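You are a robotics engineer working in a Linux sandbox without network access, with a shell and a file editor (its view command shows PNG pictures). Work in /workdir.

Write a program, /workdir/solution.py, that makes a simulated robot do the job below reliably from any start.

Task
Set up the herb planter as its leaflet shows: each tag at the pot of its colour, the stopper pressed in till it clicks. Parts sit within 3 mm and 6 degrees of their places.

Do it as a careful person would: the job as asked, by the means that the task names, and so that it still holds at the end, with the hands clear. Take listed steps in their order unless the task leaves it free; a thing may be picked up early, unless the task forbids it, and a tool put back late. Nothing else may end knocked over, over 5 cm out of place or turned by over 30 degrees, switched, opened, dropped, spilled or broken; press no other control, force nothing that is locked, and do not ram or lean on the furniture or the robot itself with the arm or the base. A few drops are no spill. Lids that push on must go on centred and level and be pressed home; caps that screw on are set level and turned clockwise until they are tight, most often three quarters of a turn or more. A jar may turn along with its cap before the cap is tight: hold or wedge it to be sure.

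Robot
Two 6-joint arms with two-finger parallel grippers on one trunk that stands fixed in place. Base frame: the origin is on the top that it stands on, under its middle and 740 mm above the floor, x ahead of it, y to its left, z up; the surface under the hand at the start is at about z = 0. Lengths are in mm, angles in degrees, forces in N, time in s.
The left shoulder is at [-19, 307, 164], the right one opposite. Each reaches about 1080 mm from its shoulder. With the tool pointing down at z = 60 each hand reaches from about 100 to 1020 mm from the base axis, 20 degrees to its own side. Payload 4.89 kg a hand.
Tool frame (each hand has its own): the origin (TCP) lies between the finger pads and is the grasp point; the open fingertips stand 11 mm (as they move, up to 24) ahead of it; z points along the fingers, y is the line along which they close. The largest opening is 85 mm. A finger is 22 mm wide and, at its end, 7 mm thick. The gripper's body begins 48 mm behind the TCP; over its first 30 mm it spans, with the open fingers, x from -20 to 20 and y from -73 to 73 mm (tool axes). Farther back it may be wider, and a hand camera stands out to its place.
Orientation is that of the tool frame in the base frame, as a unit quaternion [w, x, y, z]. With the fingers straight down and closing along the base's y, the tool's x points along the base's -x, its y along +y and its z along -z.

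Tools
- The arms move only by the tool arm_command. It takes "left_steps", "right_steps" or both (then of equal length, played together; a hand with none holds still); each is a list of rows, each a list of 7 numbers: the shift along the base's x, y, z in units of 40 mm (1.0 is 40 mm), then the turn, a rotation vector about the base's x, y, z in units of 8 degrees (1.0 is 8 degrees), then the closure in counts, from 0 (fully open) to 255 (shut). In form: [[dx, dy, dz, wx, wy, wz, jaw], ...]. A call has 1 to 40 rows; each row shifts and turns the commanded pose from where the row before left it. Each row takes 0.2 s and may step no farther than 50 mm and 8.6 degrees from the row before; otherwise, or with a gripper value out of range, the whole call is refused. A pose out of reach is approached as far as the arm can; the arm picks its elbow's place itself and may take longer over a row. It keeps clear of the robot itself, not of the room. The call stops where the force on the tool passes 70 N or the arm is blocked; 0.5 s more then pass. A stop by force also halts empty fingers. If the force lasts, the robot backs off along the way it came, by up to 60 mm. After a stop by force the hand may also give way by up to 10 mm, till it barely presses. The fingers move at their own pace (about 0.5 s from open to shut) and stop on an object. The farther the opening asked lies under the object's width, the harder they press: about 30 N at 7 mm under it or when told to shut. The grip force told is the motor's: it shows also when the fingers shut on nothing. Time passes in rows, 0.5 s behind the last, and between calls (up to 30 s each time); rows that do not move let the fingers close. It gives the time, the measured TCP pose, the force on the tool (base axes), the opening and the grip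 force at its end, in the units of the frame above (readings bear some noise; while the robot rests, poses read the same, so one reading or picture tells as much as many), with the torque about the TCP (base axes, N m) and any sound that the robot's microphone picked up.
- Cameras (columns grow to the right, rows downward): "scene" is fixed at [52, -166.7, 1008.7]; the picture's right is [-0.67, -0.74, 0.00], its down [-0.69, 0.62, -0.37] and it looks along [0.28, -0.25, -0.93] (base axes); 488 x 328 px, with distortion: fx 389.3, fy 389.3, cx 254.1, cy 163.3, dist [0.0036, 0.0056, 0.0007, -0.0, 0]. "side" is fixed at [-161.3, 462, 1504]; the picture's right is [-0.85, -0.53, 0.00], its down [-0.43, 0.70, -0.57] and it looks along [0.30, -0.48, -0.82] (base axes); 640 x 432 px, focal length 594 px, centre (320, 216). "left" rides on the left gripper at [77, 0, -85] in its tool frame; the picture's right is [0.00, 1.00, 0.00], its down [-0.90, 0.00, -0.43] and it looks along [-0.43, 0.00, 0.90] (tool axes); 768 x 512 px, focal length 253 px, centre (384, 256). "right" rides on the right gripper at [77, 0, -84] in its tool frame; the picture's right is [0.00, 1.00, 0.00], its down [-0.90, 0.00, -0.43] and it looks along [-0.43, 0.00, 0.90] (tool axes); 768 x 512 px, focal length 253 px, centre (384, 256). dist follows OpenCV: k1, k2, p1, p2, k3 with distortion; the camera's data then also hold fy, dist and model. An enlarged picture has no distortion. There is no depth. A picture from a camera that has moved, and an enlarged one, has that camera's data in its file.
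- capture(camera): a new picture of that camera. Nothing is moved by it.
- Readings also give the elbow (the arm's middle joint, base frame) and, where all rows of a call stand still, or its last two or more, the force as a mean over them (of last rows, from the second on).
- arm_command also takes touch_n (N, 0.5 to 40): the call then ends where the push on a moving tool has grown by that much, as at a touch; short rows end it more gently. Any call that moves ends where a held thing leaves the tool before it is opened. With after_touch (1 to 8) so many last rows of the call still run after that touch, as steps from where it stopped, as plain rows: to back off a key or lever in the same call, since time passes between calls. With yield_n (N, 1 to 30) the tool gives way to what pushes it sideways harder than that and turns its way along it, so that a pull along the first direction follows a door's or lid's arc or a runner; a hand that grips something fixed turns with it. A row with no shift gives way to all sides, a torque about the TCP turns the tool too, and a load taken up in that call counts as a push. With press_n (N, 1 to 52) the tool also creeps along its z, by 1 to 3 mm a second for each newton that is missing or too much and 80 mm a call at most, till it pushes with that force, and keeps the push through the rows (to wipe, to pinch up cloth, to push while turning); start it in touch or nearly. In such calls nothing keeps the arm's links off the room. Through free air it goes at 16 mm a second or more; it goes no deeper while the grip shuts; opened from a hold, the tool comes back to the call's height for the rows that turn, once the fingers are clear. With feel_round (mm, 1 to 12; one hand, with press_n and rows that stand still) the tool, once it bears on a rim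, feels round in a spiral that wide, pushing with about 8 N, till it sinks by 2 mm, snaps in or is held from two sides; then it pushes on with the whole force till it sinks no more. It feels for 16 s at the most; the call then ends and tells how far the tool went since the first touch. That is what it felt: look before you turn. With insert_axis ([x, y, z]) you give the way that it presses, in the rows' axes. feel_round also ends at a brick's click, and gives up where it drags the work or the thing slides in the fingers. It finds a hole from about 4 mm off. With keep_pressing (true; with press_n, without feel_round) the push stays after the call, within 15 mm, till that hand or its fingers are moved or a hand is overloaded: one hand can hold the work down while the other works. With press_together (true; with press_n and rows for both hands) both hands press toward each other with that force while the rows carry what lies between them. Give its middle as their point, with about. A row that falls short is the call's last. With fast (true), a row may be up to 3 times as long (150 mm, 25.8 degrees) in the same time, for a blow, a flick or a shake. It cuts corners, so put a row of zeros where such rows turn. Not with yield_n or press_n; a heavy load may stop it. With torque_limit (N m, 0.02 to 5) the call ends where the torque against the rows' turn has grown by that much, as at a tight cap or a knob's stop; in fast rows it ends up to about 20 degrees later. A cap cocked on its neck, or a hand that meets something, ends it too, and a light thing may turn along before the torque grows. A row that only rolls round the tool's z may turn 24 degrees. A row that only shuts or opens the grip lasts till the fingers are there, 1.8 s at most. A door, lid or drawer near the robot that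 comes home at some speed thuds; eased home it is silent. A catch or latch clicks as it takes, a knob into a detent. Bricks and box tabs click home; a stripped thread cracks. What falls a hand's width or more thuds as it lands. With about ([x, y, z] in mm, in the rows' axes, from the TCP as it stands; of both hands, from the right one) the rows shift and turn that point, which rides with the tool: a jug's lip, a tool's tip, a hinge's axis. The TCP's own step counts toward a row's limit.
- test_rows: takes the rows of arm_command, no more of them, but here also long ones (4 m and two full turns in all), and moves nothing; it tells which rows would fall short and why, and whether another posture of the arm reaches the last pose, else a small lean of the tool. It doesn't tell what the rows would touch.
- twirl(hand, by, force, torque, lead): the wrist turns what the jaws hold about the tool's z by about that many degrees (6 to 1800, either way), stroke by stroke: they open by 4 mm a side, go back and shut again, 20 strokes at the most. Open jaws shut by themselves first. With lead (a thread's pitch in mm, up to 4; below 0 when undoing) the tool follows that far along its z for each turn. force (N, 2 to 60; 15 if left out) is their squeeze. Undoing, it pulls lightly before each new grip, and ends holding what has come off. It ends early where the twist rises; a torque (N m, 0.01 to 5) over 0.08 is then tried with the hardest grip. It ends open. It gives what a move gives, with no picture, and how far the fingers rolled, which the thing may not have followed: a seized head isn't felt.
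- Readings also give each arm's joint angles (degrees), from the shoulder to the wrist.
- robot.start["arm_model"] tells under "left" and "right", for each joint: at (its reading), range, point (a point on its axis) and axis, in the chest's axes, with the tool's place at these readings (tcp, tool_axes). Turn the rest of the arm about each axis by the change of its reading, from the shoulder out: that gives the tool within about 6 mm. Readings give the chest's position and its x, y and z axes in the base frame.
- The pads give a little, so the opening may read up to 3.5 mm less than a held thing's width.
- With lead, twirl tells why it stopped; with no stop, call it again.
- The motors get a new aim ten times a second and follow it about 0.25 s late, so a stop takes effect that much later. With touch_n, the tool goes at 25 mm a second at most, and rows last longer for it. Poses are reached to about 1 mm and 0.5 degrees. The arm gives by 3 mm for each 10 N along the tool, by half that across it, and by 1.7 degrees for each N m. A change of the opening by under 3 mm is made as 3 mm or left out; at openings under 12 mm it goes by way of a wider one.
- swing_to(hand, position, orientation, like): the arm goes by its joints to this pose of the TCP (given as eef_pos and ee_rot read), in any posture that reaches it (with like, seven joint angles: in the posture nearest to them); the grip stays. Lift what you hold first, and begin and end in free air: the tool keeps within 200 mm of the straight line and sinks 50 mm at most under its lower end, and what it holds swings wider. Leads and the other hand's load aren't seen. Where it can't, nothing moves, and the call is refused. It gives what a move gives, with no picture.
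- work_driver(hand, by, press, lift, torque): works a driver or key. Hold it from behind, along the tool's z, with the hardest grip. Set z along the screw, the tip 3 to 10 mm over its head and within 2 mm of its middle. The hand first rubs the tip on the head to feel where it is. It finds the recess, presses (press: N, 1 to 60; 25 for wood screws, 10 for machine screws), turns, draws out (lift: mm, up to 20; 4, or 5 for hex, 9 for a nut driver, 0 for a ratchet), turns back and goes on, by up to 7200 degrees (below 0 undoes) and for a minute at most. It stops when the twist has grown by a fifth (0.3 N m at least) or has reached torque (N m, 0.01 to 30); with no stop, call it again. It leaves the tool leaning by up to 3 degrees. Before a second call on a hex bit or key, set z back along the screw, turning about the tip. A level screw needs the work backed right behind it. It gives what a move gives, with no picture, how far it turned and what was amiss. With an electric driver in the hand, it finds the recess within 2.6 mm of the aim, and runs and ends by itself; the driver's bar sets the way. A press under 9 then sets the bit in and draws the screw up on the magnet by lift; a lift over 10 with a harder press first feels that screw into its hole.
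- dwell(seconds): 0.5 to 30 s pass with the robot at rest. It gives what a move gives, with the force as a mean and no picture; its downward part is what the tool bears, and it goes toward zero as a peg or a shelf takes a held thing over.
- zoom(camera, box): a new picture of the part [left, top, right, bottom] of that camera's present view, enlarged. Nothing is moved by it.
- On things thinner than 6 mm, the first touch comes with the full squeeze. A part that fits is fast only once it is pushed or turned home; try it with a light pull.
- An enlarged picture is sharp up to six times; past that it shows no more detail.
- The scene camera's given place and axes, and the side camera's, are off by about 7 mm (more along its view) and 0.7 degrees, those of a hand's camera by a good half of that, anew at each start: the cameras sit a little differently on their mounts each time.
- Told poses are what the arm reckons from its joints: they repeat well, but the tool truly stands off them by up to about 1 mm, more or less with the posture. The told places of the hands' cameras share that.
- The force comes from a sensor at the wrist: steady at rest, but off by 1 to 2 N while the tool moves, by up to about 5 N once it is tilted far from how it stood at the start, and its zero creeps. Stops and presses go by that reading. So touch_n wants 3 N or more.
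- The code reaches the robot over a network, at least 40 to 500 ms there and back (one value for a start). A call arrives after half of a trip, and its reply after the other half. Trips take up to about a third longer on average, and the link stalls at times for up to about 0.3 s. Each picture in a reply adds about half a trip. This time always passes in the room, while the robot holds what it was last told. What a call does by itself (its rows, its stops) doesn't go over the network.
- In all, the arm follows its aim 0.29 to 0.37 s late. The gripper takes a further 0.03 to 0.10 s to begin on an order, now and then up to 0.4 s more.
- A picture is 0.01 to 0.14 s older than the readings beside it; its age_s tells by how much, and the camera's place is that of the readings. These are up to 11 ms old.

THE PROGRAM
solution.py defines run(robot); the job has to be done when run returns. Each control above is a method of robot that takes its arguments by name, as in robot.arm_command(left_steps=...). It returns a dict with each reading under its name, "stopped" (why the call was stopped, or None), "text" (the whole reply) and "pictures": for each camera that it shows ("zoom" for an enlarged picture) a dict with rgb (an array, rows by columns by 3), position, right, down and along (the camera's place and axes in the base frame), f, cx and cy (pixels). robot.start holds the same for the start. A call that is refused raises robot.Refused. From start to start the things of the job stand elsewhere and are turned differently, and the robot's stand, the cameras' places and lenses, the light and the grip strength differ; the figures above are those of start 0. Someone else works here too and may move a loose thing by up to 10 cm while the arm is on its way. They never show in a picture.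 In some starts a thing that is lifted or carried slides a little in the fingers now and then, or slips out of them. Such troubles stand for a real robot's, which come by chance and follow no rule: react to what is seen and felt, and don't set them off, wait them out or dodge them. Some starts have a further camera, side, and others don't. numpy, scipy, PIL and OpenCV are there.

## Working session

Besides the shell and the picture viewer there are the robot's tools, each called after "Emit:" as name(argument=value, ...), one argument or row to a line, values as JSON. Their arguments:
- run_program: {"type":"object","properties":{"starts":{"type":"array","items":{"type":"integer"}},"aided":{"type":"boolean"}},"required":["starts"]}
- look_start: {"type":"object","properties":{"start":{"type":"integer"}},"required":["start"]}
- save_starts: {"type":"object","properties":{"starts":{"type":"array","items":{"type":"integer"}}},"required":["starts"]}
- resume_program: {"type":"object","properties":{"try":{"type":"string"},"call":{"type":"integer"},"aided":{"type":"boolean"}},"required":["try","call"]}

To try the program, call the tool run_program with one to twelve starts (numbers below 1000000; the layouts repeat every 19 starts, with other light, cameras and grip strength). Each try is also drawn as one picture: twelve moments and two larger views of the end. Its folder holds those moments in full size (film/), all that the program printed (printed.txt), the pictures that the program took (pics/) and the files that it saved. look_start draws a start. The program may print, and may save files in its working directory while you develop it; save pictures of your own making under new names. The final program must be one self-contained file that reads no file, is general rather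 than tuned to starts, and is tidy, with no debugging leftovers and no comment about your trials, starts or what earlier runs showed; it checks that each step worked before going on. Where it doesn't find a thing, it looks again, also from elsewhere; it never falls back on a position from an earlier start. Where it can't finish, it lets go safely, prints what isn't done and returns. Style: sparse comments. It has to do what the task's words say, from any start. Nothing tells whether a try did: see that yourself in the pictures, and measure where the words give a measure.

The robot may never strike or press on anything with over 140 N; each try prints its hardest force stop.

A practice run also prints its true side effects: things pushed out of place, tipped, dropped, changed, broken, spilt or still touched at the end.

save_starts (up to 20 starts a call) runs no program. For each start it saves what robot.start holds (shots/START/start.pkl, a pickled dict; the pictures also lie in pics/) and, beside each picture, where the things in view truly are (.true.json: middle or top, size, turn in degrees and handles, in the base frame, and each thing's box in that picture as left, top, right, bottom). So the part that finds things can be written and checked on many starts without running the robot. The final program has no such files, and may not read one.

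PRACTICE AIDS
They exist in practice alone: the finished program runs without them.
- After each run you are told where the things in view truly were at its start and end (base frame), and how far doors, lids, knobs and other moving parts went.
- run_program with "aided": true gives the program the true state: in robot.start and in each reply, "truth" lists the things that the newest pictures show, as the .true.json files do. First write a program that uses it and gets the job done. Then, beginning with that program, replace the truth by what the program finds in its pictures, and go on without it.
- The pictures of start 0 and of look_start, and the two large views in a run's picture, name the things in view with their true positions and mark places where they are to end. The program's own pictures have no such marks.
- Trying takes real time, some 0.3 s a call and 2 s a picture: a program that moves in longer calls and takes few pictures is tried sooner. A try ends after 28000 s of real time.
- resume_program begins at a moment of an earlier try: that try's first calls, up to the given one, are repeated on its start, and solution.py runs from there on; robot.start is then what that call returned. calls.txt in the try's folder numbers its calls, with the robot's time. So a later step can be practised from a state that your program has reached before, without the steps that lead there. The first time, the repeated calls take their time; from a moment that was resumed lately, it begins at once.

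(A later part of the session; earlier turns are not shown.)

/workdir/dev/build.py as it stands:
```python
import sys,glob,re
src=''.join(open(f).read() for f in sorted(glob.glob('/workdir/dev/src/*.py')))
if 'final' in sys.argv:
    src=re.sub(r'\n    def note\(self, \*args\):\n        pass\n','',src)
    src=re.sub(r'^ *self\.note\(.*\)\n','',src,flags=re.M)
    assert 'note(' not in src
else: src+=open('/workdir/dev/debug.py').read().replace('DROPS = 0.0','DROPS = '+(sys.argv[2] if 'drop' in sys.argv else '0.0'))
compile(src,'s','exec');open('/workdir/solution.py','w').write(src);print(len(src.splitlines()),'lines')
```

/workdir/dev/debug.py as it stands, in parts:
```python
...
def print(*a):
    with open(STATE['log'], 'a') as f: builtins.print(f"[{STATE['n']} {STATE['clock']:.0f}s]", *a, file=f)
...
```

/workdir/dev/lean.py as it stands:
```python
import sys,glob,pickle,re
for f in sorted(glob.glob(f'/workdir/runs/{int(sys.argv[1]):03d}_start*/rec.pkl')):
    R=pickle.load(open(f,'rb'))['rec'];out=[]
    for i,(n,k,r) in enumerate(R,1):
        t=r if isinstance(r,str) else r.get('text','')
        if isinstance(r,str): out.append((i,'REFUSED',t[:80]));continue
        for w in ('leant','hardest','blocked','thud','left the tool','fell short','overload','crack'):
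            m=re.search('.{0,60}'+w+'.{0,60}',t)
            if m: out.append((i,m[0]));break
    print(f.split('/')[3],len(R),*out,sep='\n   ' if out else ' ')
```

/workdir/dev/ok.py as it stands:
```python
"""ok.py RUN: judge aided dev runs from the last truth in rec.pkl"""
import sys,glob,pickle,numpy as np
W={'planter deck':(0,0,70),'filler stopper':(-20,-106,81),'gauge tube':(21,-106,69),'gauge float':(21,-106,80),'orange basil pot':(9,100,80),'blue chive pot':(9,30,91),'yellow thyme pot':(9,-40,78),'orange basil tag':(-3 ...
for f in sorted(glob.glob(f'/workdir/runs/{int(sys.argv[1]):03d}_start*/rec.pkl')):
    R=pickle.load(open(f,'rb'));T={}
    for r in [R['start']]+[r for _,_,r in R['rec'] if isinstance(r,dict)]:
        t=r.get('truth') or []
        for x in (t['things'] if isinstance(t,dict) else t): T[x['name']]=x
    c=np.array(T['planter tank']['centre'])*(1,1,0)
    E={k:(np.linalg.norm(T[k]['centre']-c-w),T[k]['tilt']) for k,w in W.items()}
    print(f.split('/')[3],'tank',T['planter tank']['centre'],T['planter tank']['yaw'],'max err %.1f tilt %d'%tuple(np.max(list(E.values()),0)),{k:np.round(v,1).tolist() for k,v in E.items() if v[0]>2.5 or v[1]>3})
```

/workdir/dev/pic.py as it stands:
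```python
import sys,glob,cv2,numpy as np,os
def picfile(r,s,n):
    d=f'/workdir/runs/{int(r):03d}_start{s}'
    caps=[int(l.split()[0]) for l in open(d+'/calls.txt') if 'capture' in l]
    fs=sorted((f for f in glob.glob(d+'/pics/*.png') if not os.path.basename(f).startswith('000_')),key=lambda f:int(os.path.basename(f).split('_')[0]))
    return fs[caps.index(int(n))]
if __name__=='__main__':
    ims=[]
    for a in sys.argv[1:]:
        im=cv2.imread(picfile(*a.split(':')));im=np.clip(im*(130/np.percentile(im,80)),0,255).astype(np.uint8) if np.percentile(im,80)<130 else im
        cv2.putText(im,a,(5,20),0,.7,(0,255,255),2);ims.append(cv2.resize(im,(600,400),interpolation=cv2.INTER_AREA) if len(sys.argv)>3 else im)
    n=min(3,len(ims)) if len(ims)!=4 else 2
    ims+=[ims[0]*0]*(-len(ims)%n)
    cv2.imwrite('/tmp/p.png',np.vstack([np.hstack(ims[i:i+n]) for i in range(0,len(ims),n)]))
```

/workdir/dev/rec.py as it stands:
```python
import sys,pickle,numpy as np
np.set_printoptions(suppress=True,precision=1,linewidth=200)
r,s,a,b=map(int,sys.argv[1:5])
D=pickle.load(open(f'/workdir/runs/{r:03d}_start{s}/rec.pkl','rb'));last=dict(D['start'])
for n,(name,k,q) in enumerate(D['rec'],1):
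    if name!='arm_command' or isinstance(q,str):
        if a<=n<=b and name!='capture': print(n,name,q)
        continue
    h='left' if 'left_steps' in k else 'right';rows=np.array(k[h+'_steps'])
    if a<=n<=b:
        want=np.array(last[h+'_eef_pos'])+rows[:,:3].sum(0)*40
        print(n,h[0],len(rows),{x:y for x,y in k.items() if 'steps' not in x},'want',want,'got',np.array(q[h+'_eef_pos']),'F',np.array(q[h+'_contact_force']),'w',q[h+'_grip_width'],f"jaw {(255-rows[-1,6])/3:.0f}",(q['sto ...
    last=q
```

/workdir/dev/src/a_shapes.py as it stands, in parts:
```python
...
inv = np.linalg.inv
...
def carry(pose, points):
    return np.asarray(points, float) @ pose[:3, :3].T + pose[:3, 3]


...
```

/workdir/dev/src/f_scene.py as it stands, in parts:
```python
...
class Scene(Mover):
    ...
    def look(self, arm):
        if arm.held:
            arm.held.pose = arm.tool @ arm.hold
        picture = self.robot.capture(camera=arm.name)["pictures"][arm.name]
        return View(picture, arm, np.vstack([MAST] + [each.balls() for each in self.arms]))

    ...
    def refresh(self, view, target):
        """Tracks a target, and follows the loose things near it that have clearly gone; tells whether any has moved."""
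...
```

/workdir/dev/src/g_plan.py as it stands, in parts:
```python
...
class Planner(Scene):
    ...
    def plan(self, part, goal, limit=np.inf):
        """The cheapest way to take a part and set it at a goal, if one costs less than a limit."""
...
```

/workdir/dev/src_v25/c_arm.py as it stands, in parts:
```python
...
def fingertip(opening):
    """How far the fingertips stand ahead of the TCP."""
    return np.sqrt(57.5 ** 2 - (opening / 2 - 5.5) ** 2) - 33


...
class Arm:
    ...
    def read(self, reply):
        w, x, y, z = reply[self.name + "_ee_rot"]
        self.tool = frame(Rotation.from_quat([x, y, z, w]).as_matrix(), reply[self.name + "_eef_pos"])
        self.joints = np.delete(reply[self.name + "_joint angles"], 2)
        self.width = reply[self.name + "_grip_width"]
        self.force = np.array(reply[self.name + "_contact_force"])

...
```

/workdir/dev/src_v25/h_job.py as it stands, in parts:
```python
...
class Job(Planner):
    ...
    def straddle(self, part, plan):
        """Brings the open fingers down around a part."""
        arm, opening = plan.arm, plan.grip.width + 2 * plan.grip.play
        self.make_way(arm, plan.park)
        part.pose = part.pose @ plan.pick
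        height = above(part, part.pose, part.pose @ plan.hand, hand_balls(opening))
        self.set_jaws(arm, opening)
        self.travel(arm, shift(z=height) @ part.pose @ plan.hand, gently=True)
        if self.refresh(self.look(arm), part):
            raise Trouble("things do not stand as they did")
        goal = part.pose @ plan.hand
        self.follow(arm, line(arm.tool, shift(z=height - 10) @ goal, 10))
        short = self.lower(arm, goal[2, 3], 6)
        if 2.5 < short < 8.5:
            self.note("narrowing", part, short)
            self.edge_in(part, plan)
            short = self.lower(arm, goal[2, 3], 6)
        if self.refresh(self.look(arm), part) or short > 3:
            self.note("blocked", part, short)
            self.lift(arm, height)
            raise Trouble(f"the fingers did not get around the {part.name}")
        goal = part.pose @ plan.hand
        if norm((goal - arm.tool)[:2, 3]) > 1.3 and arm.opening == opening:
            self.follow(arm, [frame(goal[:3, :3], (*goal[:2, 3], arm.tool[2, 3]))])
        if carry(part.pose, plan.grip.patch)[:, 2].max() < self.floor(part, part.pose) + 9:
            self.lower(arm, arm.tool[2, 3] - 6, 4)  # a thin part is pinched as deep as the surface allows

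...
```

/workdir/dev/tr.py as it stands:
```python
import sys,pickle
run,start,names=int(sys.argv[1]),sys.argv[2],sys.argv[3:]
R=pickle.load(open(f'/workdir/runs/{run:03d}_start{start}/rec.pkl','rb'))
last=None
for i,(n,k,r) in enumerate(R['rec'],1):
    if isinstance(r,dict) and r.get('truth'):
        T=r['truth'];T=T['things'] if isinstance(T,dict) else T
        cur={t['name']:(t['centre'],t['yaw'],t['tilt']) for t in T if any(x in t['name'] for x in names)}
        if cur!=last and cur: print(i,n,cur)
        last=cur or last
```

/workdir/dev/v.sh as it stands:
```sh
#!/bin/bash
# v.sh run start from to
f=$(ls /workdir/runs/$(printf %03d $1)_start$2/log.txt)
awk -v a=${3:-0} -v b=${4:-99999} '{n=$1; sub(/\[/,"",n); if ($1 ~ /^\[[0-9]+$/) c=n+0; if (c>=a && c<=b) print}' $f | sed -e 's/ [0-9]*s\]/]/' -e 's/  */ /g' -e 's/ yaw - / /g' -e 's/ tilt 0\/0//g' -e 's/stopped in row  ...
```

```bash
cd /workdir && dev/v.sh 26 82 318 336 | cut -c1-150; python dev/rec.py 26 82 326 335; python dev/tr.py 26 82 'blue chive tag' | head -8;  python dev/tr.py 26 82 'orange basil tag' | head -12; grep -c "blocked" runs/02[0-6]_start*/log.txt | grep -v ":0" | tr '\n' ' '; python dev/pic.py 26:82:329 26:82:334
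```

```text
[318] held thyme tag [0.78] [-0.1 -0.4 0. -0.3 0. -0. ] | err [-1.1 0.4 -0.5] yaw -0.2 
[318] refresh deck 0.94 [431.5 -160.1 68.7] | err [-0.5 0.9 -1.3] yaw -0.0
[320] held thyme tag [0.92] [0. 0. -0. -0.2 -0. -0. ] | err [-1. -0.2 0. ] yaw -0.1 
[320] refresh deck 0.97 [431.5 -160.3 68.7] | err [-0.5 0.7 -1.3] yaw -0.1
[322] lowered thyme tag 1.0 [1.2 -0.3 2.6]
[325] check thyme tag [0.89] [-0. -0.1 -0. -0.1 -0. 0.1] | err [-0.7 -0.4 -0.8] yaw -0.1 | err [-0.5 0.5 -1.3] yaw -0.1
[325] PLAN basil tag left cost 1.1 lean -0 w40 hand [0. 0. 54.1] to deck [398.8 -60.4 59.2]
[329] refresh basil tag 0.90 [296.1 -414.5 27. ] | err [-0.9 0.5 -0. ] yaw 0.4
[331] narrowing basil tag 4.9
[334] refresh basil tag 0.80 [296.1 -414.5 26.9] | err [-0.9 0.5 -0.1] yaw 0.3
[334] blocked basil tag 5.3
[335] Fitting the basil tag: the fingers did not get around the basil tag
326 l 3 {} want [ 392.1 -200.5  144.5] got [ 392.1 -200.5  144.4] F [ 1.6 -0.6  1.4] w 45.0 jaw 45  
327 l 27 {} want [ 296.1 -414.2  188.9] got [ 296.5 -413.9  188.8] F [0.7 0.4 0.3] w 45.0 jaw 45  
328 l 11 {'touch_n': 9} want [ 296.1 -414.2   88.9] got [ 296.3 -413.6   88.7] F [ 1.1  0.2 -0.1] w 45.0 jaw 45  
330 l 2 {} want [ 296.1 -414.5   78.9] got [ 296.  -415.3   78.8] F [0.8 0.  0.2] w 45.0 jaw 45  
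331 l 7 {'touch_n': 6} want [ 296.  -415.3   59.1] got [ 296.2 -415.3   64. ] F [0.3 0.2 0.4] w 45.0 jaw 45 stopped in row 7 (left hand): the force on the too 
332 l 4 {} want [ 296.4 -414.    64. ] got [ 296.4 -413.7   64.7] F [ 0.1 -0.2  1.2] w 41.9 jaw 41  
333 l 2 {'touch_n': 6} want [ 296.4 -413.7   59.1] got [ 296.4 -414.3   64.4] F [0.3 0.3 1.5] w 41.9 jaw 41 stopped in row 2 (left hand): the force on the too 
335 l 4 {} want [ 296.4 -414.3   94.2] got [ 297.  -413.7   94.3] F [ 0.6 -0.3 -0.3] w 41.9 jaw 41  
1 arm_command {'blue chive tag': ([290.0, -469.0, 27.0], -98.0, 0)}
316 arm_command {'blue chive tag': ([290.0, -468.0, 27.0], -98.0, 0)}
331 arm_command {'blue chive tag': ([290.0, -469.0, 27.0], -98.0, 0)}
332 arm_command {'blue chive tag': ([290.0, -468.0, 29.0], -98.0, 6)}
333 arm_command {'blue chive tag': ([290.0, -468.0, 29.0], -98.0, 5)}
335 arm_command {'blue chive tag': ([290.0, -468.0, 27.0], -98.0, 0)}
348 arm_command {'blue chive tag': ([290.0, -467.0, 29.0], -98.0, 5)}
349 arm_command {'blue chive tag': ([291.0, -468.0, 29.0], -98.0, 5)}
1 arm_command {'orange basil tag': ([297.0, -415.0, 27.0], -98.0, 0)}
126 arm_command {'orange basil tag': ([297.0, -414.0, 27.0], -98.0, 0)}
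293 arm_command {'orange basil tag': ([297.0, -415.0, 27.0], -98.0, 0)}
351 arm_command {'orange basil tag': ([297.0, -414.0, 27.0], -98.0, 0)}
364 arm_command {'orange basil tag': ([297.0, -414.0, 27.0], -99.0, 0)}
367 arm_command {'orange basil tag': ([297.0, -413.0, 27.0], -99.0, 0)}
380 arm_command {'orange basil tag': ([298.0, -413.0, 27.0], -99.0, 0)}
399 arm_command {'orange basil tag': ([297.0, -413.0, 27.0], -98.0, 1)}
400 arm_command {'orange basil tag': ([297.0, -413.0, 57.0], -99.0, 1)}
401 arm_command {'orange basil tag': ([399.0, -62.0, 122.0], -91.0, 0)}
403 arm_command {'orange basil tag': ([399.0, -62.0, 107.0], -91.0, 0)}
405 arm_command {'orange basil tag': ([400.0, -62.0, 102.0], -90.0, 0)}
runs/021_start56/log.txt:3 runs/021_start58/log.txt:1 runs/022_start44/log.txt:8 runs/022_start49/log.txt:1 runs/022_start52/log.txt:1 runs/023_start63/log.txt:2 runs/023_start67/log.txt:2 runs/024_start62/log.txt:1 runs/024_start67/log.txt:2 runs/025_start70/log.txt:2 runs/025_start74/log.txt:2 runs/025_start75/log.txt:1 runs/026_start75/log.txt:1 runs/026_start81/log.txt:2 runs/026_start82/log.txt:4 
```

View /tmp/p.png

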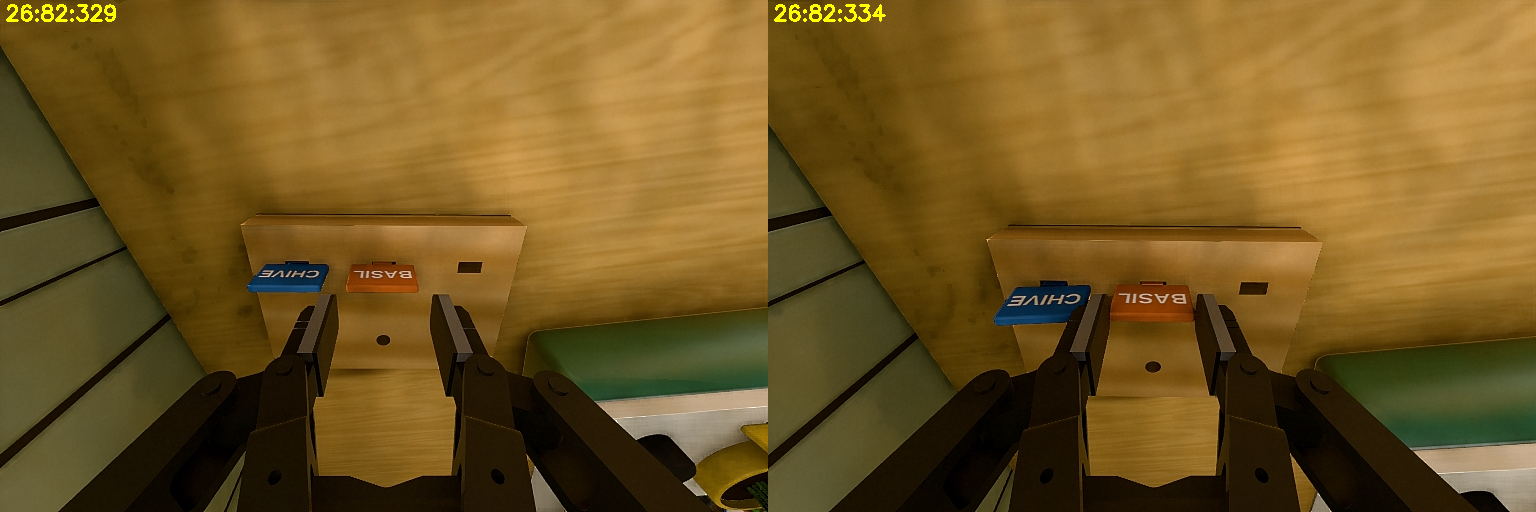

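```bash
cd /workdir && grep -h "narrowing\|  blocked" runs/02[1-6]_start*/log.txt | sed -e 's/^\[\([0-9]*\) [0-9]*s\]  */\1 /' | tr '\n' ';' | sed -e 's/narrowing/N/g' -e 's/blocked/B/g'; python - <<'E'
def sub(f,a,b,n=1):
    s=open('dev/src/'+f).read(); assert s.count(a)>=1,(f,a); assert n==0 or s.count(a)==n,(f,a,s.count(a)); open('dev/src/'+f,'w').write(s.replace(a,b))
sub('h_job.py','''        if self.refresh(self.look(arm), part) or short > 3:
''','''        bite = fingertip(plan.grip.width) - carry(inv(arm.tool) @ part.pose, plan.grip.patch)[:, 2].min()
        if self.refresh(self.look(arm), part) or short > (6.5 if bite > 5.5 else 3):
''')
E
python - <<'E'
import numpy as np
print(np.sqrt(57.5**2-(20-5.5)**2)-33)
E
```

```text
176 N basil tag 6.9;203 N basil tag 6.2;54 B stopper -0.3;215 N basil tag 6.4;218 B basil tag 6.7;230 N basil tag 3.8;233 B basil tag 3.9;150 N thyme tag 5.4;153 B thyme tag 5.7;126 N basil pot 4.1;159 B basil pot 80.1;173 B basil pot 83.5;187 B basil pot 76.4;201 B basil pot 68.5;215 B basil pot 78.4;229 B basil pot 84.0;243 B basil pot 75.5;257 B basil pot 65.5;178 N basil tag 5.7;181 B basil tag 6.1;195 B basil tag 11.9;196 N basil tag 5.4;175 N basil tag 4.9;230 N basil tag 2.6;178 N thyme tag 2.7;200 N thyme tag 2.9;108 B stopper -0.5;186 B basil pot 0.3;300 N basil tag 4.8;295 N basil tag 5.9;224 B basil pot -0.3;334 B thyme pot 1.1;66 B stopper -0.0;249 N basil tag 4.6;274 B chive pot 18.7;288 B chive pot 32.2;373 N basil tag 5.9;317 N basil tag 5.7;320 B basil tag 5.8;355 N basil tag 6.6;358 B basil tag 6.2;391 B basil tag 10.1;405 B basil tag 8.8;373 B thyme tag 0.2;455 N basil tag 3.5;315 N thyme tag 6.0;318 B thyme tag 6.4;331 N thyme tag 5.9;370 N basil tag 5.5;56 B stopper 0.3;248 N basil tag 4.7;251 B basil tag 4.3;264 N basil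 tag 5.2;331 N basil tag 4.9;334 B basil tag 5.3;347 N basil tag 5.6;350 B basil tag 5.8;363 N basil tag 5.5;366 B basil tag 5.4;379 N basil tag 5.2;382 B basil tag 5.8;22.641710972974224
```

```bash
cd /workdir && python dev/build.py
```

```text
1924 lines
```

Emit:
run_program(
  starts=[83,82,84,85,86,87,88,89,90,91,92,93],
  aided=true,
)

```text
start 83: the program ran to its end; ended at 695 s after 274 calls; force stops 0; side effects: none; picture: runs/027_start83/film.png
truly, at the start (base frame, mm): planter deck middle [207.0, -207.0, 9.0], turned 63.0 degrees; orange basil pot middle [306.0, 115.0, 46.0], turned -101.0 degrees; orange basil tag middle [397.0, -537.0, 27.0], turned -102.0 degrees; blue chive pot middle [564.0, 83.0, 57.0], turned 134.0 degrees; blue chive tag middle [385.0, -591.0, 27.0], turned -102.0 degrees; yellow thyme pot middle [268.0, 16.0, 44.0], turned -95.0 degrees; yellow thyme tag middle [408.0, -483.0, 27.0], turned -102.0 degrees; gauge tube middle [181.0, -480.0, 31.0], turned 77.0 degrees; gauge float middle [457.0, -550.0, 41.0], turned -102.0 degrees; filler stopper middle [504.0, -602.0, 12.0], turned 80.0 degrees; return spring middle [428.0, 203.0, 40.0], turned -90.0 degrees; return spring middle [428.0, 257.0, 40.0], turned -90.0 degrees; planter tank middle [433.0, -260.0, 34.0], turned -90.0 degrees; post cap middle [333.0, 225.0, 10.0], turned -90.0 degrees; spring holder middle [428.0, 230.0, 16.0], turned -90.0 degrees; palm grip middle [263.0, 240.0, 17.0], turned -90.0 degrees
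truly, at the end (base frame, mm): planter deck middle [433.0, -260.0, 70.0], turned -90.0 degrees; orange basil pot middle [442.0, -160.0, 80.0], turned -141.0 degrees; orange basil tag middle [400.0, -160.0, 82.0], turned -90.0 degrees; blue chive pot middle [442.0, -229.0, 91.0], turned 104.0 degrees; blue chive tag middle [400.0, -230.0, 82.0], turned 91.0 degrees; yellow thyme pot middle [442.0, -300.0, 78.0], turned -144.0 degrees; yellow thyme tag middle [400.0, -300.0, 82.0], turned -90.0 degrees; gauge tube middle [454.0, -366.0, 69.0], turned 85.0 degrees; gauge float middle [454.0, -366.0, 80.0], turned -122.0 degrees; filler stopper middle [413.0, -366.0, 81.0], turned -14.0 degrees
[54 193s] Fitting the stopper: things do not stand as they did
[274 695s] The planter is set up.

start 82: the program ran to its end; ended at 586 s after 241 calls; force stops 0; side effects: none; picture: runs/027_start82/film.png
truly, at the start (base frame, mm): planter deck middle [221.0, -162.0, 9.0], turned 38.0 degrees; orange basil pot middle [355.0, 186.0, 46.0], turned 122.0 degrees; orange basil tag middle [297.0, -415.0, 27.0], turned -98.0 degrees; blue chive pot middle [450.0, 70.0, 57.0], turned -132.0 degrees; blue chive tag middle [290.0, -469.0, 27.0], turned -98.0 degrees; yellow thyme pot middle [244.0, 65.0, 44.0], turned -124.0 degrees; yellow thyme tag middle [305.0, -361.0, 27.0], turned -98.0 degrees; gauge tube middle [516.0, -460.0, 31.0], turned 138.0 degrees; gauge float middle [359.0, -424.0, 41.0], turned -98.0 degrees; filler stopper middle [399.0, -541.0, 12.0], turned 84.0 degrees; herb planter leaflet middle [645.0, -62.0, 133.0], turned -91.0 degrees; planter tank middle [433.0, -160.0, 34.0], turned -90.0 degrees; planter parts holder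 middle [329.0, -419.0, 12.0], turned -98.0 degrees; return spring middle [428.0, 303.0, 40.0], turned -90.0 degrees
truly, at the end (base frame, mm): planter deck middle [433.0, -160.0, 70.0], turned -90.0 degrees; orange basil pot middle [442.0, -60.0, 80.0], turned 77.0 degrees; orange basil tag middle [400.0, -60.0, 82.0], turned -90.0 degrees; blue chive pot middle [443.0, -129.0, 91.0], turned -152.0 degrees; blue chive tag middle [400.0, -130.0, 82.0], turned 90.0 degrees; yellow thyme pot middle [442.0, -200.0, 78.0], turned -164.0 degrees; yellow thyme tag middle [400.0, -200.0, 82.0], turned -90.0 degrees; gauge tube middle [454.0, -265.0, 69.0], turned 144.0 degrees; gauge float middle [454.0, -266.0, 80.0], turned -28.0 degrees; filler stopper middle [413.0, -266.0, 81.0], turned -7.0 degrees
[108 271s] Fitting the basil pot: what the hand held has slipped out
[241 586s] The planter is set up.

start 84: the program ran to its end; ended at 668 s after 256 calls; force stops 0; side effects: none; picture: runs/027_start84/film.png
truly, at the start (base frame, mm): planter deck middle [193.0, -185.0, 9.0], turned 43.0 degrees; orange basil pot middle [408.0, 93.0, 46.0], turned -34.0 degrees; orange basil tag middle [311.0, -459.0, 27.0], turned -87.0 degrees; blue chive pot middle [558.0, 132.0, 57.0], turned -105.0 degrees; blue chive tag middle [314.0, -514.0, 27.0], turned -87.0 degrees; yellow thyme pot middle [304.0, 16.0, 44.0], turned 154.0 degrees; yellow thyme tag middle [309.0, -404.0, 27.0], turned -87.0 degrees; gauge float middle [373.0, -456.0, 41.0], turned -87.0 degrees; filler stopper middle [433.0, -485.0, 12.0], turned 127.0 degrees; herb planter leaflet middle [607.0, -156.0, 133.0], turned -91.0 degrees; planter tank middle [433.0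, -160.0, 34.0], turned -90.0 degrees; planter parts holder middle [343.0, -457.0, 12.0], turned -87.0 degrees; return spring middle [428.0, 303.0, 40.0], turned -90.0 degrees
truly, at the end (base frame, mm): planter deck middle [432.0, -159.0, 70.0], turned -90.0 degrees; orange basil pot middle [442.0, -60.0, 80.0], turned -55.0 degrees; orange basil tag middle [399.0, -59.0, 82.0], turned -90.0 degrees; blue chive pot middle [442.0, -130.0, 91.0], turned -135.0 degrees; blue chive tag middle [399.0, -129.0, 82.0], turned -90.0 degrees; yellow thyme pot middle [442.0, -200.0, 78.0], turned 125.0 degrees; yellow thyme tag middle [400.0, -200.0, 82.0], turned -90.0 degrees; gauge tube middle [453.0, -266.0, 69.0], turned -2.0 degrees; gauge float middle [453.0, -265.0, 80.0], turned -6.0 degrees; filler stopper middle [412.0, -265.0, 81.0], turned 76.0 degrees
[256 668s] The planter is set up.

start 85: the program ran to its end; ended at 583 s after 252 calls; force stops 0; side effects: none; picture: runs/027_start85/film.png
truly, at the start (base frame, mm): planter deck middle [195.0, -75.0, 9.0], turned 86.0 degrees; orange basil pot middle [359.0, 261.0, 46.0], turned -94.0 degrees; orange basil tag middle [281.0, -359.0, 27.0], turned -99.0 degrees; blue chive pot middle [391.0, 120.0, 57.0], turned -106.0 degrees; blue chive tag middle [272.0, -414.0, 27.0], turned -99.0 degrees; yellow thyme pot middle [197.0, 229.0, 44.0], turned 30.0 degrees; yellow thyme tag middle [290.0, -305.0, 27.0], turned -99.0 degrees; gauge tube middle [483.0, -486.0, 31.0], turned -35.0 degrees; gauge float middle [342.0, -369.0, 41.0], turned -99.0 degrees; filler stopper middle [329.0, -486.0, 12.0], turned 13.0 degrees; planter parts holder middle [313.0, -365.0, 12.0],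 turned -99.0 degrees; planter tank middle [383.0, -110.0, 34.0], turned -90.0 degrees; herb planter leaflet middle [595.0, -131.0, 133.0], turned -89.0 degrees
truly, at the end (base frame, mm): planter deck middle [383.0, -110.0, 70.0], turned -90.0 degrees; orange basil pot middle [393.0, -10.0, 80.0], turned -115.0 degrees; orange basil tag middle [350.0, -10.0, 82.0], turned -90.0 degrees; blue chive pot middle [393.0, -80.0, 91.0], turned -126.0 degrees; blue chive tag middle [350.0, -80.0, 82.0], turned -91.0 degrees; yellow thyme pot middle [392.0, -151.0, 78.0], turned 118.0 degrees; yellow thyme tag middle [349.0, -150.0, 82.0], turned -90.0 degrees; gauge tube middle [403.0, -216.0, 69.0], turned 17.0 degrees; gauge float middle [403.0, -216.0, 80.0], turned -150.0 degrees; filler stopper middle [362.0, -216.0, 81.0], turned -71.0 degrees
[153 360s] Fitting the thyme pot: what the hand held has slipped out
[252 582s] The planter is set up.

start 86: the program ran to its end; ended at 526 s after 227 calls; force stops 0; side effects: none; picture: runs/027_start86/film.png
truly, at the start (base frame, mm): planter deck middle [180.0, -148.0, 9.0], turned -12.0 degrees; orange basil pot middle [283.0, 21.0, 46.0], turned -169.0 degrees; orange basil tag middle [314.0, -415.0, 27.0], turned -88.0 degrees; blue chive pot middle [444.0, 38.0, 57.0], turned -86.0 degrees; blue chive tag middle [316.0, -470.0, 27.0], turned -88.0 degrees; yellow thyme pot middle [177.0, 4.0, 44.0], turned 102.0 degrees; yellow thyme tag middle [311.0, -360.0, 27.0], turned -88.0 degrees; gauge tube middle [174.0, -308.0, 31.0], turned -153.0 degrees; gauge float middle [375.0, -413.0, 41.0], turned -88.0 degrees; filler stopper middle [382.0, -541.0, 12.0], turned 14.0 degrees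; herb planter leaflet middle [620.0, -150.0, 133.0], turned -93.0 degrees; planter parts holder middle [346.0, -414.0, 12.0], turned -88.0 degrees; planter tank middle [433.0, -160.0, 34.0], turned -90.0 degrees; return spring middle [428.0, 303.0, 40.0], turned -90.0 degrees
truly, at the end (base frame, mm): planter deck middle [434.0, -160.0, 70.0], turned -90.0 degrees; orange basil pot middle [443.0, -60.0, 80.0], turned 171.0 degrees; orange basil tag middle [401.0, -59.0, 82.0], turned -90.0 degrees; blue chive pot middle [443.0, -129.0, 91.0], turned -96.0 degrees; blue chive tag middle [401.0, -129.0, 82.0], turned 89.0 degrees; yellow thyme pot middle [443.0, -199.0, 78.0], turned 52.0 degrees; yellow thyme tag middle [401.0, -199.0, 82.0], turned -90.0 degrees; gauge tube middle [455.0, -266.0, 69.0], turned -84.0 degrees; gauge float middle [455.0, -265.0, 80.0], turned -38.0 degrees; filler stopper middle [414.0, -265.0, 81.0], turned -67.0 degrees
[227 526s] The planter is set up.

start 87: the program ran to its end; ended at 541 s after 242 calls; force stops 0; side effects: none; picture: runs/027_start87/film.png
truly, at the start (base frame, mm): planter deck middle [238.0, -110.0, 9.0], turned -90.0 degrees; orange basil pot middle [437.0, 186.0, 46.0], turned -66.0 degrees; orange basil tag middle [292.0, -409.0, 27.0], turned -62.0 degrees; blue chive pot middle [329.0, 128.0, 57.0], turned 52.0 degrees; blue chive tag middle [317.0, -457.0, 27.0], turned -62.0 degrees; yellow thyme pot middle [163.0, 123.0, 44.0], turned 111.0 degrees; yellow thyme tag middle [266.0, -360.0, 27.0], turned -62.0 degrees; gauge tube middle [114.0, -162.0, 31.0], turned -81.0 degrees; gauge float middle [347.0, -380.0, 41.0], turned -62.0 degrees; filler stopper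 middle [372.0, -429.0, 26.0], turned -62.0 degrees; planter parts holder middle [320.0, -394.0, 12.0], turned -62.0 degrees; planter tank middle [383.0, -110.0, 34.0], turned -90.0 degrees; herb planter leaflet middle [562.0, -180.0, 133.0], turned -89.0 degrees
truly, at the end (base frame, mm): planter deck middle [383.0, -109.0, 70.0], turned -90.0 degrees; orange basil pot middle [392.0, -9.0, 80.0], turned -71.0 degrees; orange basil tag middle [350.0, -10.0, 82.0], turned -90.0 degrees; blue chive pot middle [392.0, -80.0, 91.0], turned 33.0 degrees; blue chive tag middle [350.0, -80.0, 82.0], turned 90.0 degrees; yellow thyme pot middle [392.0, -149.0, 78.0], turned 61.0 degrees; yellow thyme tag middle [350.0, -149.0, 82.0], turned -90.0 degrees; gauge tube middle [405.0, -215.0, 69.0], turned -41.0 degrees; gauge float middle [404.0, -215.0, 80.0], turned -52.0 degrees; filler stopper middle [364.0, -215.0, 81.0], turned 22.0 degrees
[114 272s] Fitting the basil pot: what the hand held has slipped out
[242 541s] The planter is set up.

start 88: the program ran to its end; ended at 640 s after 249 calls; force stops 0; side effects: none; picture: runs/027_start88/film.png
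truly, at the start (base frame, mm): planter deck middle [165.0, -158.0, 9.0], turned -110.0 degrees; orange basil pot middle [286.0, 125.0, 46.0], turned -93.0 degrees; orange basil tag middle [303.0, -425.0, 27.0], turned -94.0 degrees; blue chive pot middle [442.0, 77.0, 57.0], turned 112.0 degrees; blue chive tag middle [299.0, -479.0, 27.0], turned -94.0 degrees; yellow thyme pot middle [171.0, 72.0, 44.0], turned 53.0 degrees; yellow thyme tag middle [307.0, -370.0, 27.0], turned -94.0 degrees; gauge tube middle [524.0, -414.0, 31.0], turned -168.0 degrees; gauge float middle [365.0, -429.0, 41.0], turned -94.0 degrees; filler stopper middle [374.0, -555.0, 12.0], turned -153.0 degrees; herb planter leaflet middle [638.0, -161.0, 133.0], turned -91.0 degrees; planter tank middle [433.0, -160.0, 34.0], turned -90.0 degrees; planter parts holder middle [335.0, -427.0, 12.0], turned -94.0 degrees; return spring middle [428.0, 303.0, 40.0], turned -90.0 degrees
truly, at the end (base frame, mm): planter deck middle [432.0, -160.0, 70.0], turned -90.0 degrees; orange basil pot middle [440.0, -60.0, 80.0], turned -106.0 degrees; orange basil tag middle [399.0, -60.0, 82.0], turned -90.0 degrees; blue chive pot middle [440.0, -129.0, 91.0], turned 93.0 degrees; blue chive tag middle [399.0, -130.0, 82.0], turned 90.0 degrees; yellow thyme pot middle [441.0, -200.0, 78.0], turned 3.0 degrees; yellow thyme tag middle [398.0, -200.0, 82.0], turned -90.0 degrees; gauge tube middle [453.0, -265.0, 69.0], turned -178.0 degrees; gauge float middle [454.0, -265.0, 80.0], turned -24.0 degrees; filler stopper middle [412.0, -266.0, 81.0], turned 141.0 degrees
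[119 333s] Fitting the basil pot: what the hand held has slipped out
[249 640s] The planter is set up.

start 89: the program ran to its end; ended at 540 s after 222 calls; force stops 0; side effects: none; picture: runs/027_start89/film.png
truly, at the start (base frame, mm): planter deck middle [193.0, -95.0, 9.0], turned -78.0 degrees; orange basil pot middle [295.0, 260.0, 46.0], turned 61.0 degrees; orange basil tag middle [278.0, -383.0, 27.0], turned -72.0 degrees; blue chive pot middle [461.0, 163.0, 57.0], turned 96.0 degrees; blue chive tag middle [295.0, -435.0, 27.0], turned -72.0 degrees; yellow thyme pot middle [208.0, 170.0, 44.0], turned -174.0 degrees; yellow thyme tag middle [261.0, -330.0, 27.0], turned -72.0 degrees; gauge tube middle [130.0, -290.0, 31.0], turned 172.0 degrees; gauge float middle [337.0, -364.0, 41.0], turned -72.0 degrees; filler stopper middle [341.0, -513.0, 12.0], turned 118.0 degrees; herb planter leaflet middle [568.0, -118.0, 133.0], turned -85.0 degrees; planter parts holder middle [308.0, -373.0, 12.0], turned -72.0 degrees; planter tank middle [383.0, -110.0, 34.0], turned -90.0 degrees
truly, at the end (base frame, mm): planter deck middle [382.0, -109.0, 70.0], turned -90.0 degrees; orange basil pot middle [392.0, -9.0, 80.0], turned 41.0 degrees; orange basil tag middle [349.0, -9.0, 82.0], turned -89.0 degrees; blue chive pot middle [391.0, -80.0, 91.0], turned 82.0 degrees; blue chive tag middle [349.0, -79.0, 82.0], turned 90.0 degrees; yellow thyme pot middle [391.0, -149.0, 78.0], turned 45.0 degrees; yellow thyme tag middle [350.0, -150.0, 82.0], turned -90.0 degrees; gauge tube middle [403.0, -215.0, 69.0], turned -177.0 degrees; gauge float middle [403.0, -215.0, 80.0], turned -99.0 degrees; filler stopper middle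 [362.0, -215.0, 81.0], turned 157.0 degrees
[222 539s] The planter is set up.

start 90: the program ran to its end; ended at 591 s after 228 calls; force stops 0; side effects: none; picture: runs/027_start90/film.png
truly, at the start (base frame, mm): planter deck middle [160.0, -202.0, 9.0], turned 119.0 degrees; orange basil pot middle [354.0, 139.0, 46.0], turned 52.0 degrees; orange basil tag middle [327.0, -483.0, 27.0], turned -101.0 degrees; blue chive pot middle [368.0, 35.0, 57.0], turned -109.0 degrees; blue chive tag middle [317.0, -536.0, 27.0], turned -101.0 degrees; yellow thyme pot middle [232.0, 30.0, 44.0], turned 148.0 degrees; yellow thyme tag middle [338.0, -429.0, 27.0], turned -101.0 degrees; gauge tube middle [237.0, -556.0, 31.0], turned 126.0 degrees; gauge float middle [388.0, -494.0, 41.0], turned -101.0 degrees; filler stopper middle [301.0, -615.0, 12.0], turned 87.0 degrees; herb planter leaflet middle [561.0, -114.0, 133.0], turned -92.0 degrees; planter parts holder middle [359.0, -489.0, 12.0], turned -101.0 degrees; planter tank middle [383.0, -210.0, 34.0], turned -90.0 degrees; return spring middle [378.0, 253.0, 40.0], turned -90.0 degrees
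truly, at the end (base frame, mm): planter deck middle [383.0, -210.0, 70.0], turned -90.0 degrees; orange basil pot middle [393.0, -110.0, 80.0], turned 33.0 degrees; orange basil tag middle [350.0, -111.0, 82.0], turned -90.0 degrees; blue chive pot middle [393.0, -180.0, 91.0], turned -139.0 degrees; blue chive tag middle [351.0, -181.0, 82.0], turned 90.0 degrees; yellow thyme pot middle [391.0, -250.0, 78.0], turned 99.0 degrees; yellow thyme tag middle [350.0, -251.0, 82.0], turned -90.0 degrees; gauge tube middle [404.0, -316.0, 69.0], turned 141.0 degrees; gauge float middle [404.0, -315.0, 80.0], turned -130.0 degrees; filler stopper middle [363.0, -316.0, 81.0], turned 137.0 degrees
[228 591s] The planter is set up.

start 91: the program ran to its end; ended at 553 s after 227 calls; force stops 0; side effects: none; picture: runs/027_start91/film.png
truly, at the start (base frame, mm): planter deck middle [208.0, -114.0, 9.0], turned -81.0 degrees; orange basil pot middle [368.0, 165.0, 46.0], turned 12.0 degrees; orange basil tag middle [331.0, -369.0, 27.0], turned -90.0 degrees; blue chive pot middle [373.0, 79.0, 57.0], turned -180.0 degrees; blue chive tag middle [332.0, -424.0, 27.0], turned -90.0 degrees; yellow thyme pot middle [247.0, 155.0, 44.0], turned 73.0 degrees; yellow thyme tag middle [331.0, -314.0, 27.0], turned -90.0 degrees; gauge tube middle [255.0, -366.0, 31.0], turned -55.0 degrees; gauge float middle [393.0, -369.0, 41.0], turned -90.0 degrees; filler stopper middle [324.0, -486.0, 12.0], turned 76.0 degrees; herb planter leaflet middle [559.0, -59.0, 133.0], turned -86.0 degrees; planter tank middle [383.0, -110.0, 34.0], turned -90.0 degrees; planter parts holder middle [363.0, -369.0, 12.0], turned -90.0 degrees
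truly, at the end (base frame, mm): planter deck middle [382.0, -110.0, 70.0], turned -90.0 degrees; orange basil pot middle [392.0, -10.0, 80.0], turned 2.0 degrees; orange basil tag middle [350.0, -10.0, 82.0], turned -89.0 degrees; blue chive pot middle [392.0, -79.0, 91.0], turned 160.0 degrees; blue chive tag middle [349.0, -80.0, 82.0], turned -91.0 degrees; yellow thyme pot middle [392.0, -150.0, 78.0], turned 33.0 degrees; yellow thyme tag middle [349.0, -150.0, 82.0], turned -89.0 degrees; gauge tube middle [403.0, -216.0, 69.0], turned -36.0 degrees; gauge float middle [404.0, -215.0, 80.0], turned -89.0 degrees; filler stopper middle [362.0, -216.0, 81.0], turned -15.0 degrees
[227 553s] The planter is set up.

start 92: the program ran to its end; ended at 496 s after 220 calls; force stops 0; side effects: none; picture: runs/027_start92/film.png
truly, at the start (base frame, mm): planter deck middle [197.0, -117.0, 9.0], turned -116.0 degrees; orange basil pot middle [438.0, 257.0, 46.0], turned 67.0 degrees; orange basil tag middle [313.0, -378.0, 27.0], turned -93.0 degrees; blue chive pot middle [412.0, 173.0, 57.0], turned -93.0 degrees; blue chive tag middle [310.0, -433.0, 27.0], turned -93.0 degrees; yellow thyme pot middle [201.0, 109.0, 44.0], turned -79.0 degrees; yellow thyme tag middle [315.0, -324.0, 27.0], turned -93.0 degrees; gauge tube middle [247.0, -484.0, 31.0], turned 158.0 degrees; gauge float middle [375.0, -382.0, 41.0], turned -93.0 degrees; filler stopper middle [416.0, -419.0, 12.0], turned -92.0 degrees; herb planter leaflet middle [583.0, -82.0, 133.0], turned -92.0 degrees; planter parts holder middle [345.0, -380.0, 12.0], turned -93.0 degrees; planter tank middle [383.0, -110.0, 34.0], turned -90.0 degrees
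truly, at the end (base frame, mm): planter deck middle [383.0, -110.0, 70.0], turned -90.0 degrees; orange basil pot middle [393.0, -10.0, 80.0], turned 37.0 degrees; orange basil tag middle [350.0, -9.0, 82.0], turned -90.0 degrees; blue chive pot middle [393.0, -80.0, 91.0], turned -123.0 degrees; blue chive tag middle [351.0, -79.0, 82.0], turned -90.0 degrees; yellow thyme pot middle [392.0, -149.0, 78.0], turned -119.0 degrees; yellow thyme tag middle [350.0, -149.0, 82.0], turned -90.0 degrees; gauge tube middle [404.0, -216.0, 69.0], turned 178.0 degrees; gauge float middle [404.0, -216.0, 80.0], turned -83.0 degrees; filler stopper middle [363.0, -216.0, 81.0], turned -22.0 degrees
[220 496s] The planter is set up.

start 93: the program ran to its end; ended at 611 s after 251 calls; force stops 0; side effects: none; picture: runs/027_start93/film.png
truly, at the start (base frame, mm): planter deck middle [238.0, -111.0, 9.0], turned 86.0 degrees; orange basil pot middle [381.0, 270.0, 46.0], turned 104.0 degrees; orange basil tag middle [321.0, -389.0, 27.0], turned -89.0 degrees; blue chive pot middle [293.0, 112.0, 57.0], turned 162.0 degrees; blue chive tag middle [322.0, -444.0, 27.0], turned -89.0 degrees; yellow thyme pot middle [237.0, 212.0, 44.0], turned 43.0 degrees; yellow thyme tag middle [320.0, -334.0, 27.0], turned -89.0 degrees; gauge tube middle [101.0, -123.0, 31.0], turned 21.0 degrees; gauge float middle [383.0, -388.0, 41.0], turned -89.0 degrees; filler stopper middle [439.0, -445.0, 12.0], turned -77.0 degrees; herb planter leaflet middle [574.0, -29.0, 133.0], turned -95.0 degrees; planter tank middle [383.0, -110.0, 34.0], turned -90.0 degrees; planter parts holder middle [353.0, -388.0, 12.0], turned -89.0 degrees; return spring middle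 [378.0, 353.0, 40.0], turned -90.0 degrees
truly, at the end (base frame, mm): planter deck middle [384.0, -109.0, 70.0], turned -90.0 degrees; orange basil pot middle [393.0, -9.0, 80.0], turned 64.0 degrees; orange basil tag middle [351.0, -8.0, 82.0], turned -90.0 degrees; blue chive pot middle [393.0, -79.0, 91.0], turned 143.0 degrees; blue chive tag middle [351.0, -79.0, 82.0], turned 89.0 degrees; yellow thyme pot middle [393.0, -149.0, 78.0], turned -16.0 degrees; yellow thyme tag middle [351.0, -149.0, 82.0], turned -90.0 degrees; gauge tube middle [405.0, -214.0, 69.0], turned 82.0 degrees; gauge float middle [406.0, -214.0, 80.0], turned -18.0 degrees; filler stopper middle [364.0, -215.0, 81.0], turned 114.0 degrees
[251 611s] The planter is set up.
```

```bash
cd /workdir && ls && ls dev dev/src && wc -l dev/src/* && export OMP_NUM_THREADS=1 && python dev/ok.py 27; python dev/lean.py 27
```

```text
dev
pics
runs
shots
solution.py
start0
dev:
at.py
build.py
cases.py
collect.py
common.py
data.py
debug.py
dims.py
explib.py
lean.py
mock.py
odd.sh
ok.py
pic.py
plib.py
rec.py
replay.py
src
src_v23
src_v25
tdd.py
tdiag.py
tdrop.py
tds.py
tloc.py
tlost.py
tplan.py
tr.py
tsnap.py
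tsurvey.py
v.sh

dev/src:
a_shapes.py
b_kit.py
c_arm.py
d_view.py
d_z_find.py
e_mover.py
f_scene.py
g_plan.py
h_job.py
  173 dev/src/a_shapes.py
   75 dev/src/b_kit.py
  117 dev/src/c_arm.py
  237 dev/src/d_view.py
  164 dev/src/d_z_find.py
  230 dev/src/e_mover.py
  291 dev/src/f_scene.py
  218 dev/src/g_plan.py
  314 dev/src/h_job.py
 1819 total
027_start82 tank [433.0, -160.0, 34.0] -90.0 max err 1.4 tilt 0 {}
027_start83 tank [433.0, -260.0, 34.0] -90.0 max err 1.0 tilt 0 {}
027_start84 tank [433.0, -160.0, 34.0] -90.0 max err 1.4 tilt 0 {}
027_start85 tank [383.0, -110.0, 34.0] -90.0 max err 1.0 tilt 0 {}
027_start86 tank [433.0, -160.0, 34.0] -90.0 max err 1.4 tilt 0 {}
027_start87 tank [383.0, -110.0, 34.0] -90.0 max err 1.4 tilt 0 {}
027_start88 tank [433.0, -160.0, 34.0] -90.0 max err 2.2 tilt 0 {}
027_start89 tank [383.0, -110.0, 34.0] -90.0 max err 1.4 tilt 0 {}
027_start90 tank [383.0, -210.0, 34.0] -90.0 max err 1.4 tilt 0 {}
027_start91 tank [383.0, -110.0, 34.0] -90.0 max err 1.0 tilt 0 {}
027_start92 tank [383.0, -110.0, 34.0] -90.0 max err 1.4 tilt 0 {}
027_start93 tank [383.0, -110.0, 34.0] -90.0 max err 2.8 tilt 0 {'gauge float': [2.8, 0.0]}
027_start82
   241
   (108, 'stopped in row 4 (right hand): the held thing left the tool; the commanded pose is now the measured one')
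027_start83 274
027_start84 256
027_start85
   252
   (153, 'stopped in row 7 (right hand): the held thing left the tool; the commanded pose is now the measured one')
027_start86 227
027_start87
   242
   (114, 'stopped in row 7 (left hand): the held thing left the tool; the commanded pose is now the measured one')
027_start88
   249
   (119, 'stopped in row 7 (right hand): the held thing left the tool; the commanded pose is now the measured one')
027_start89 222
027_start90 228
027_start91 227
027_start92 220
027_start93 251
```

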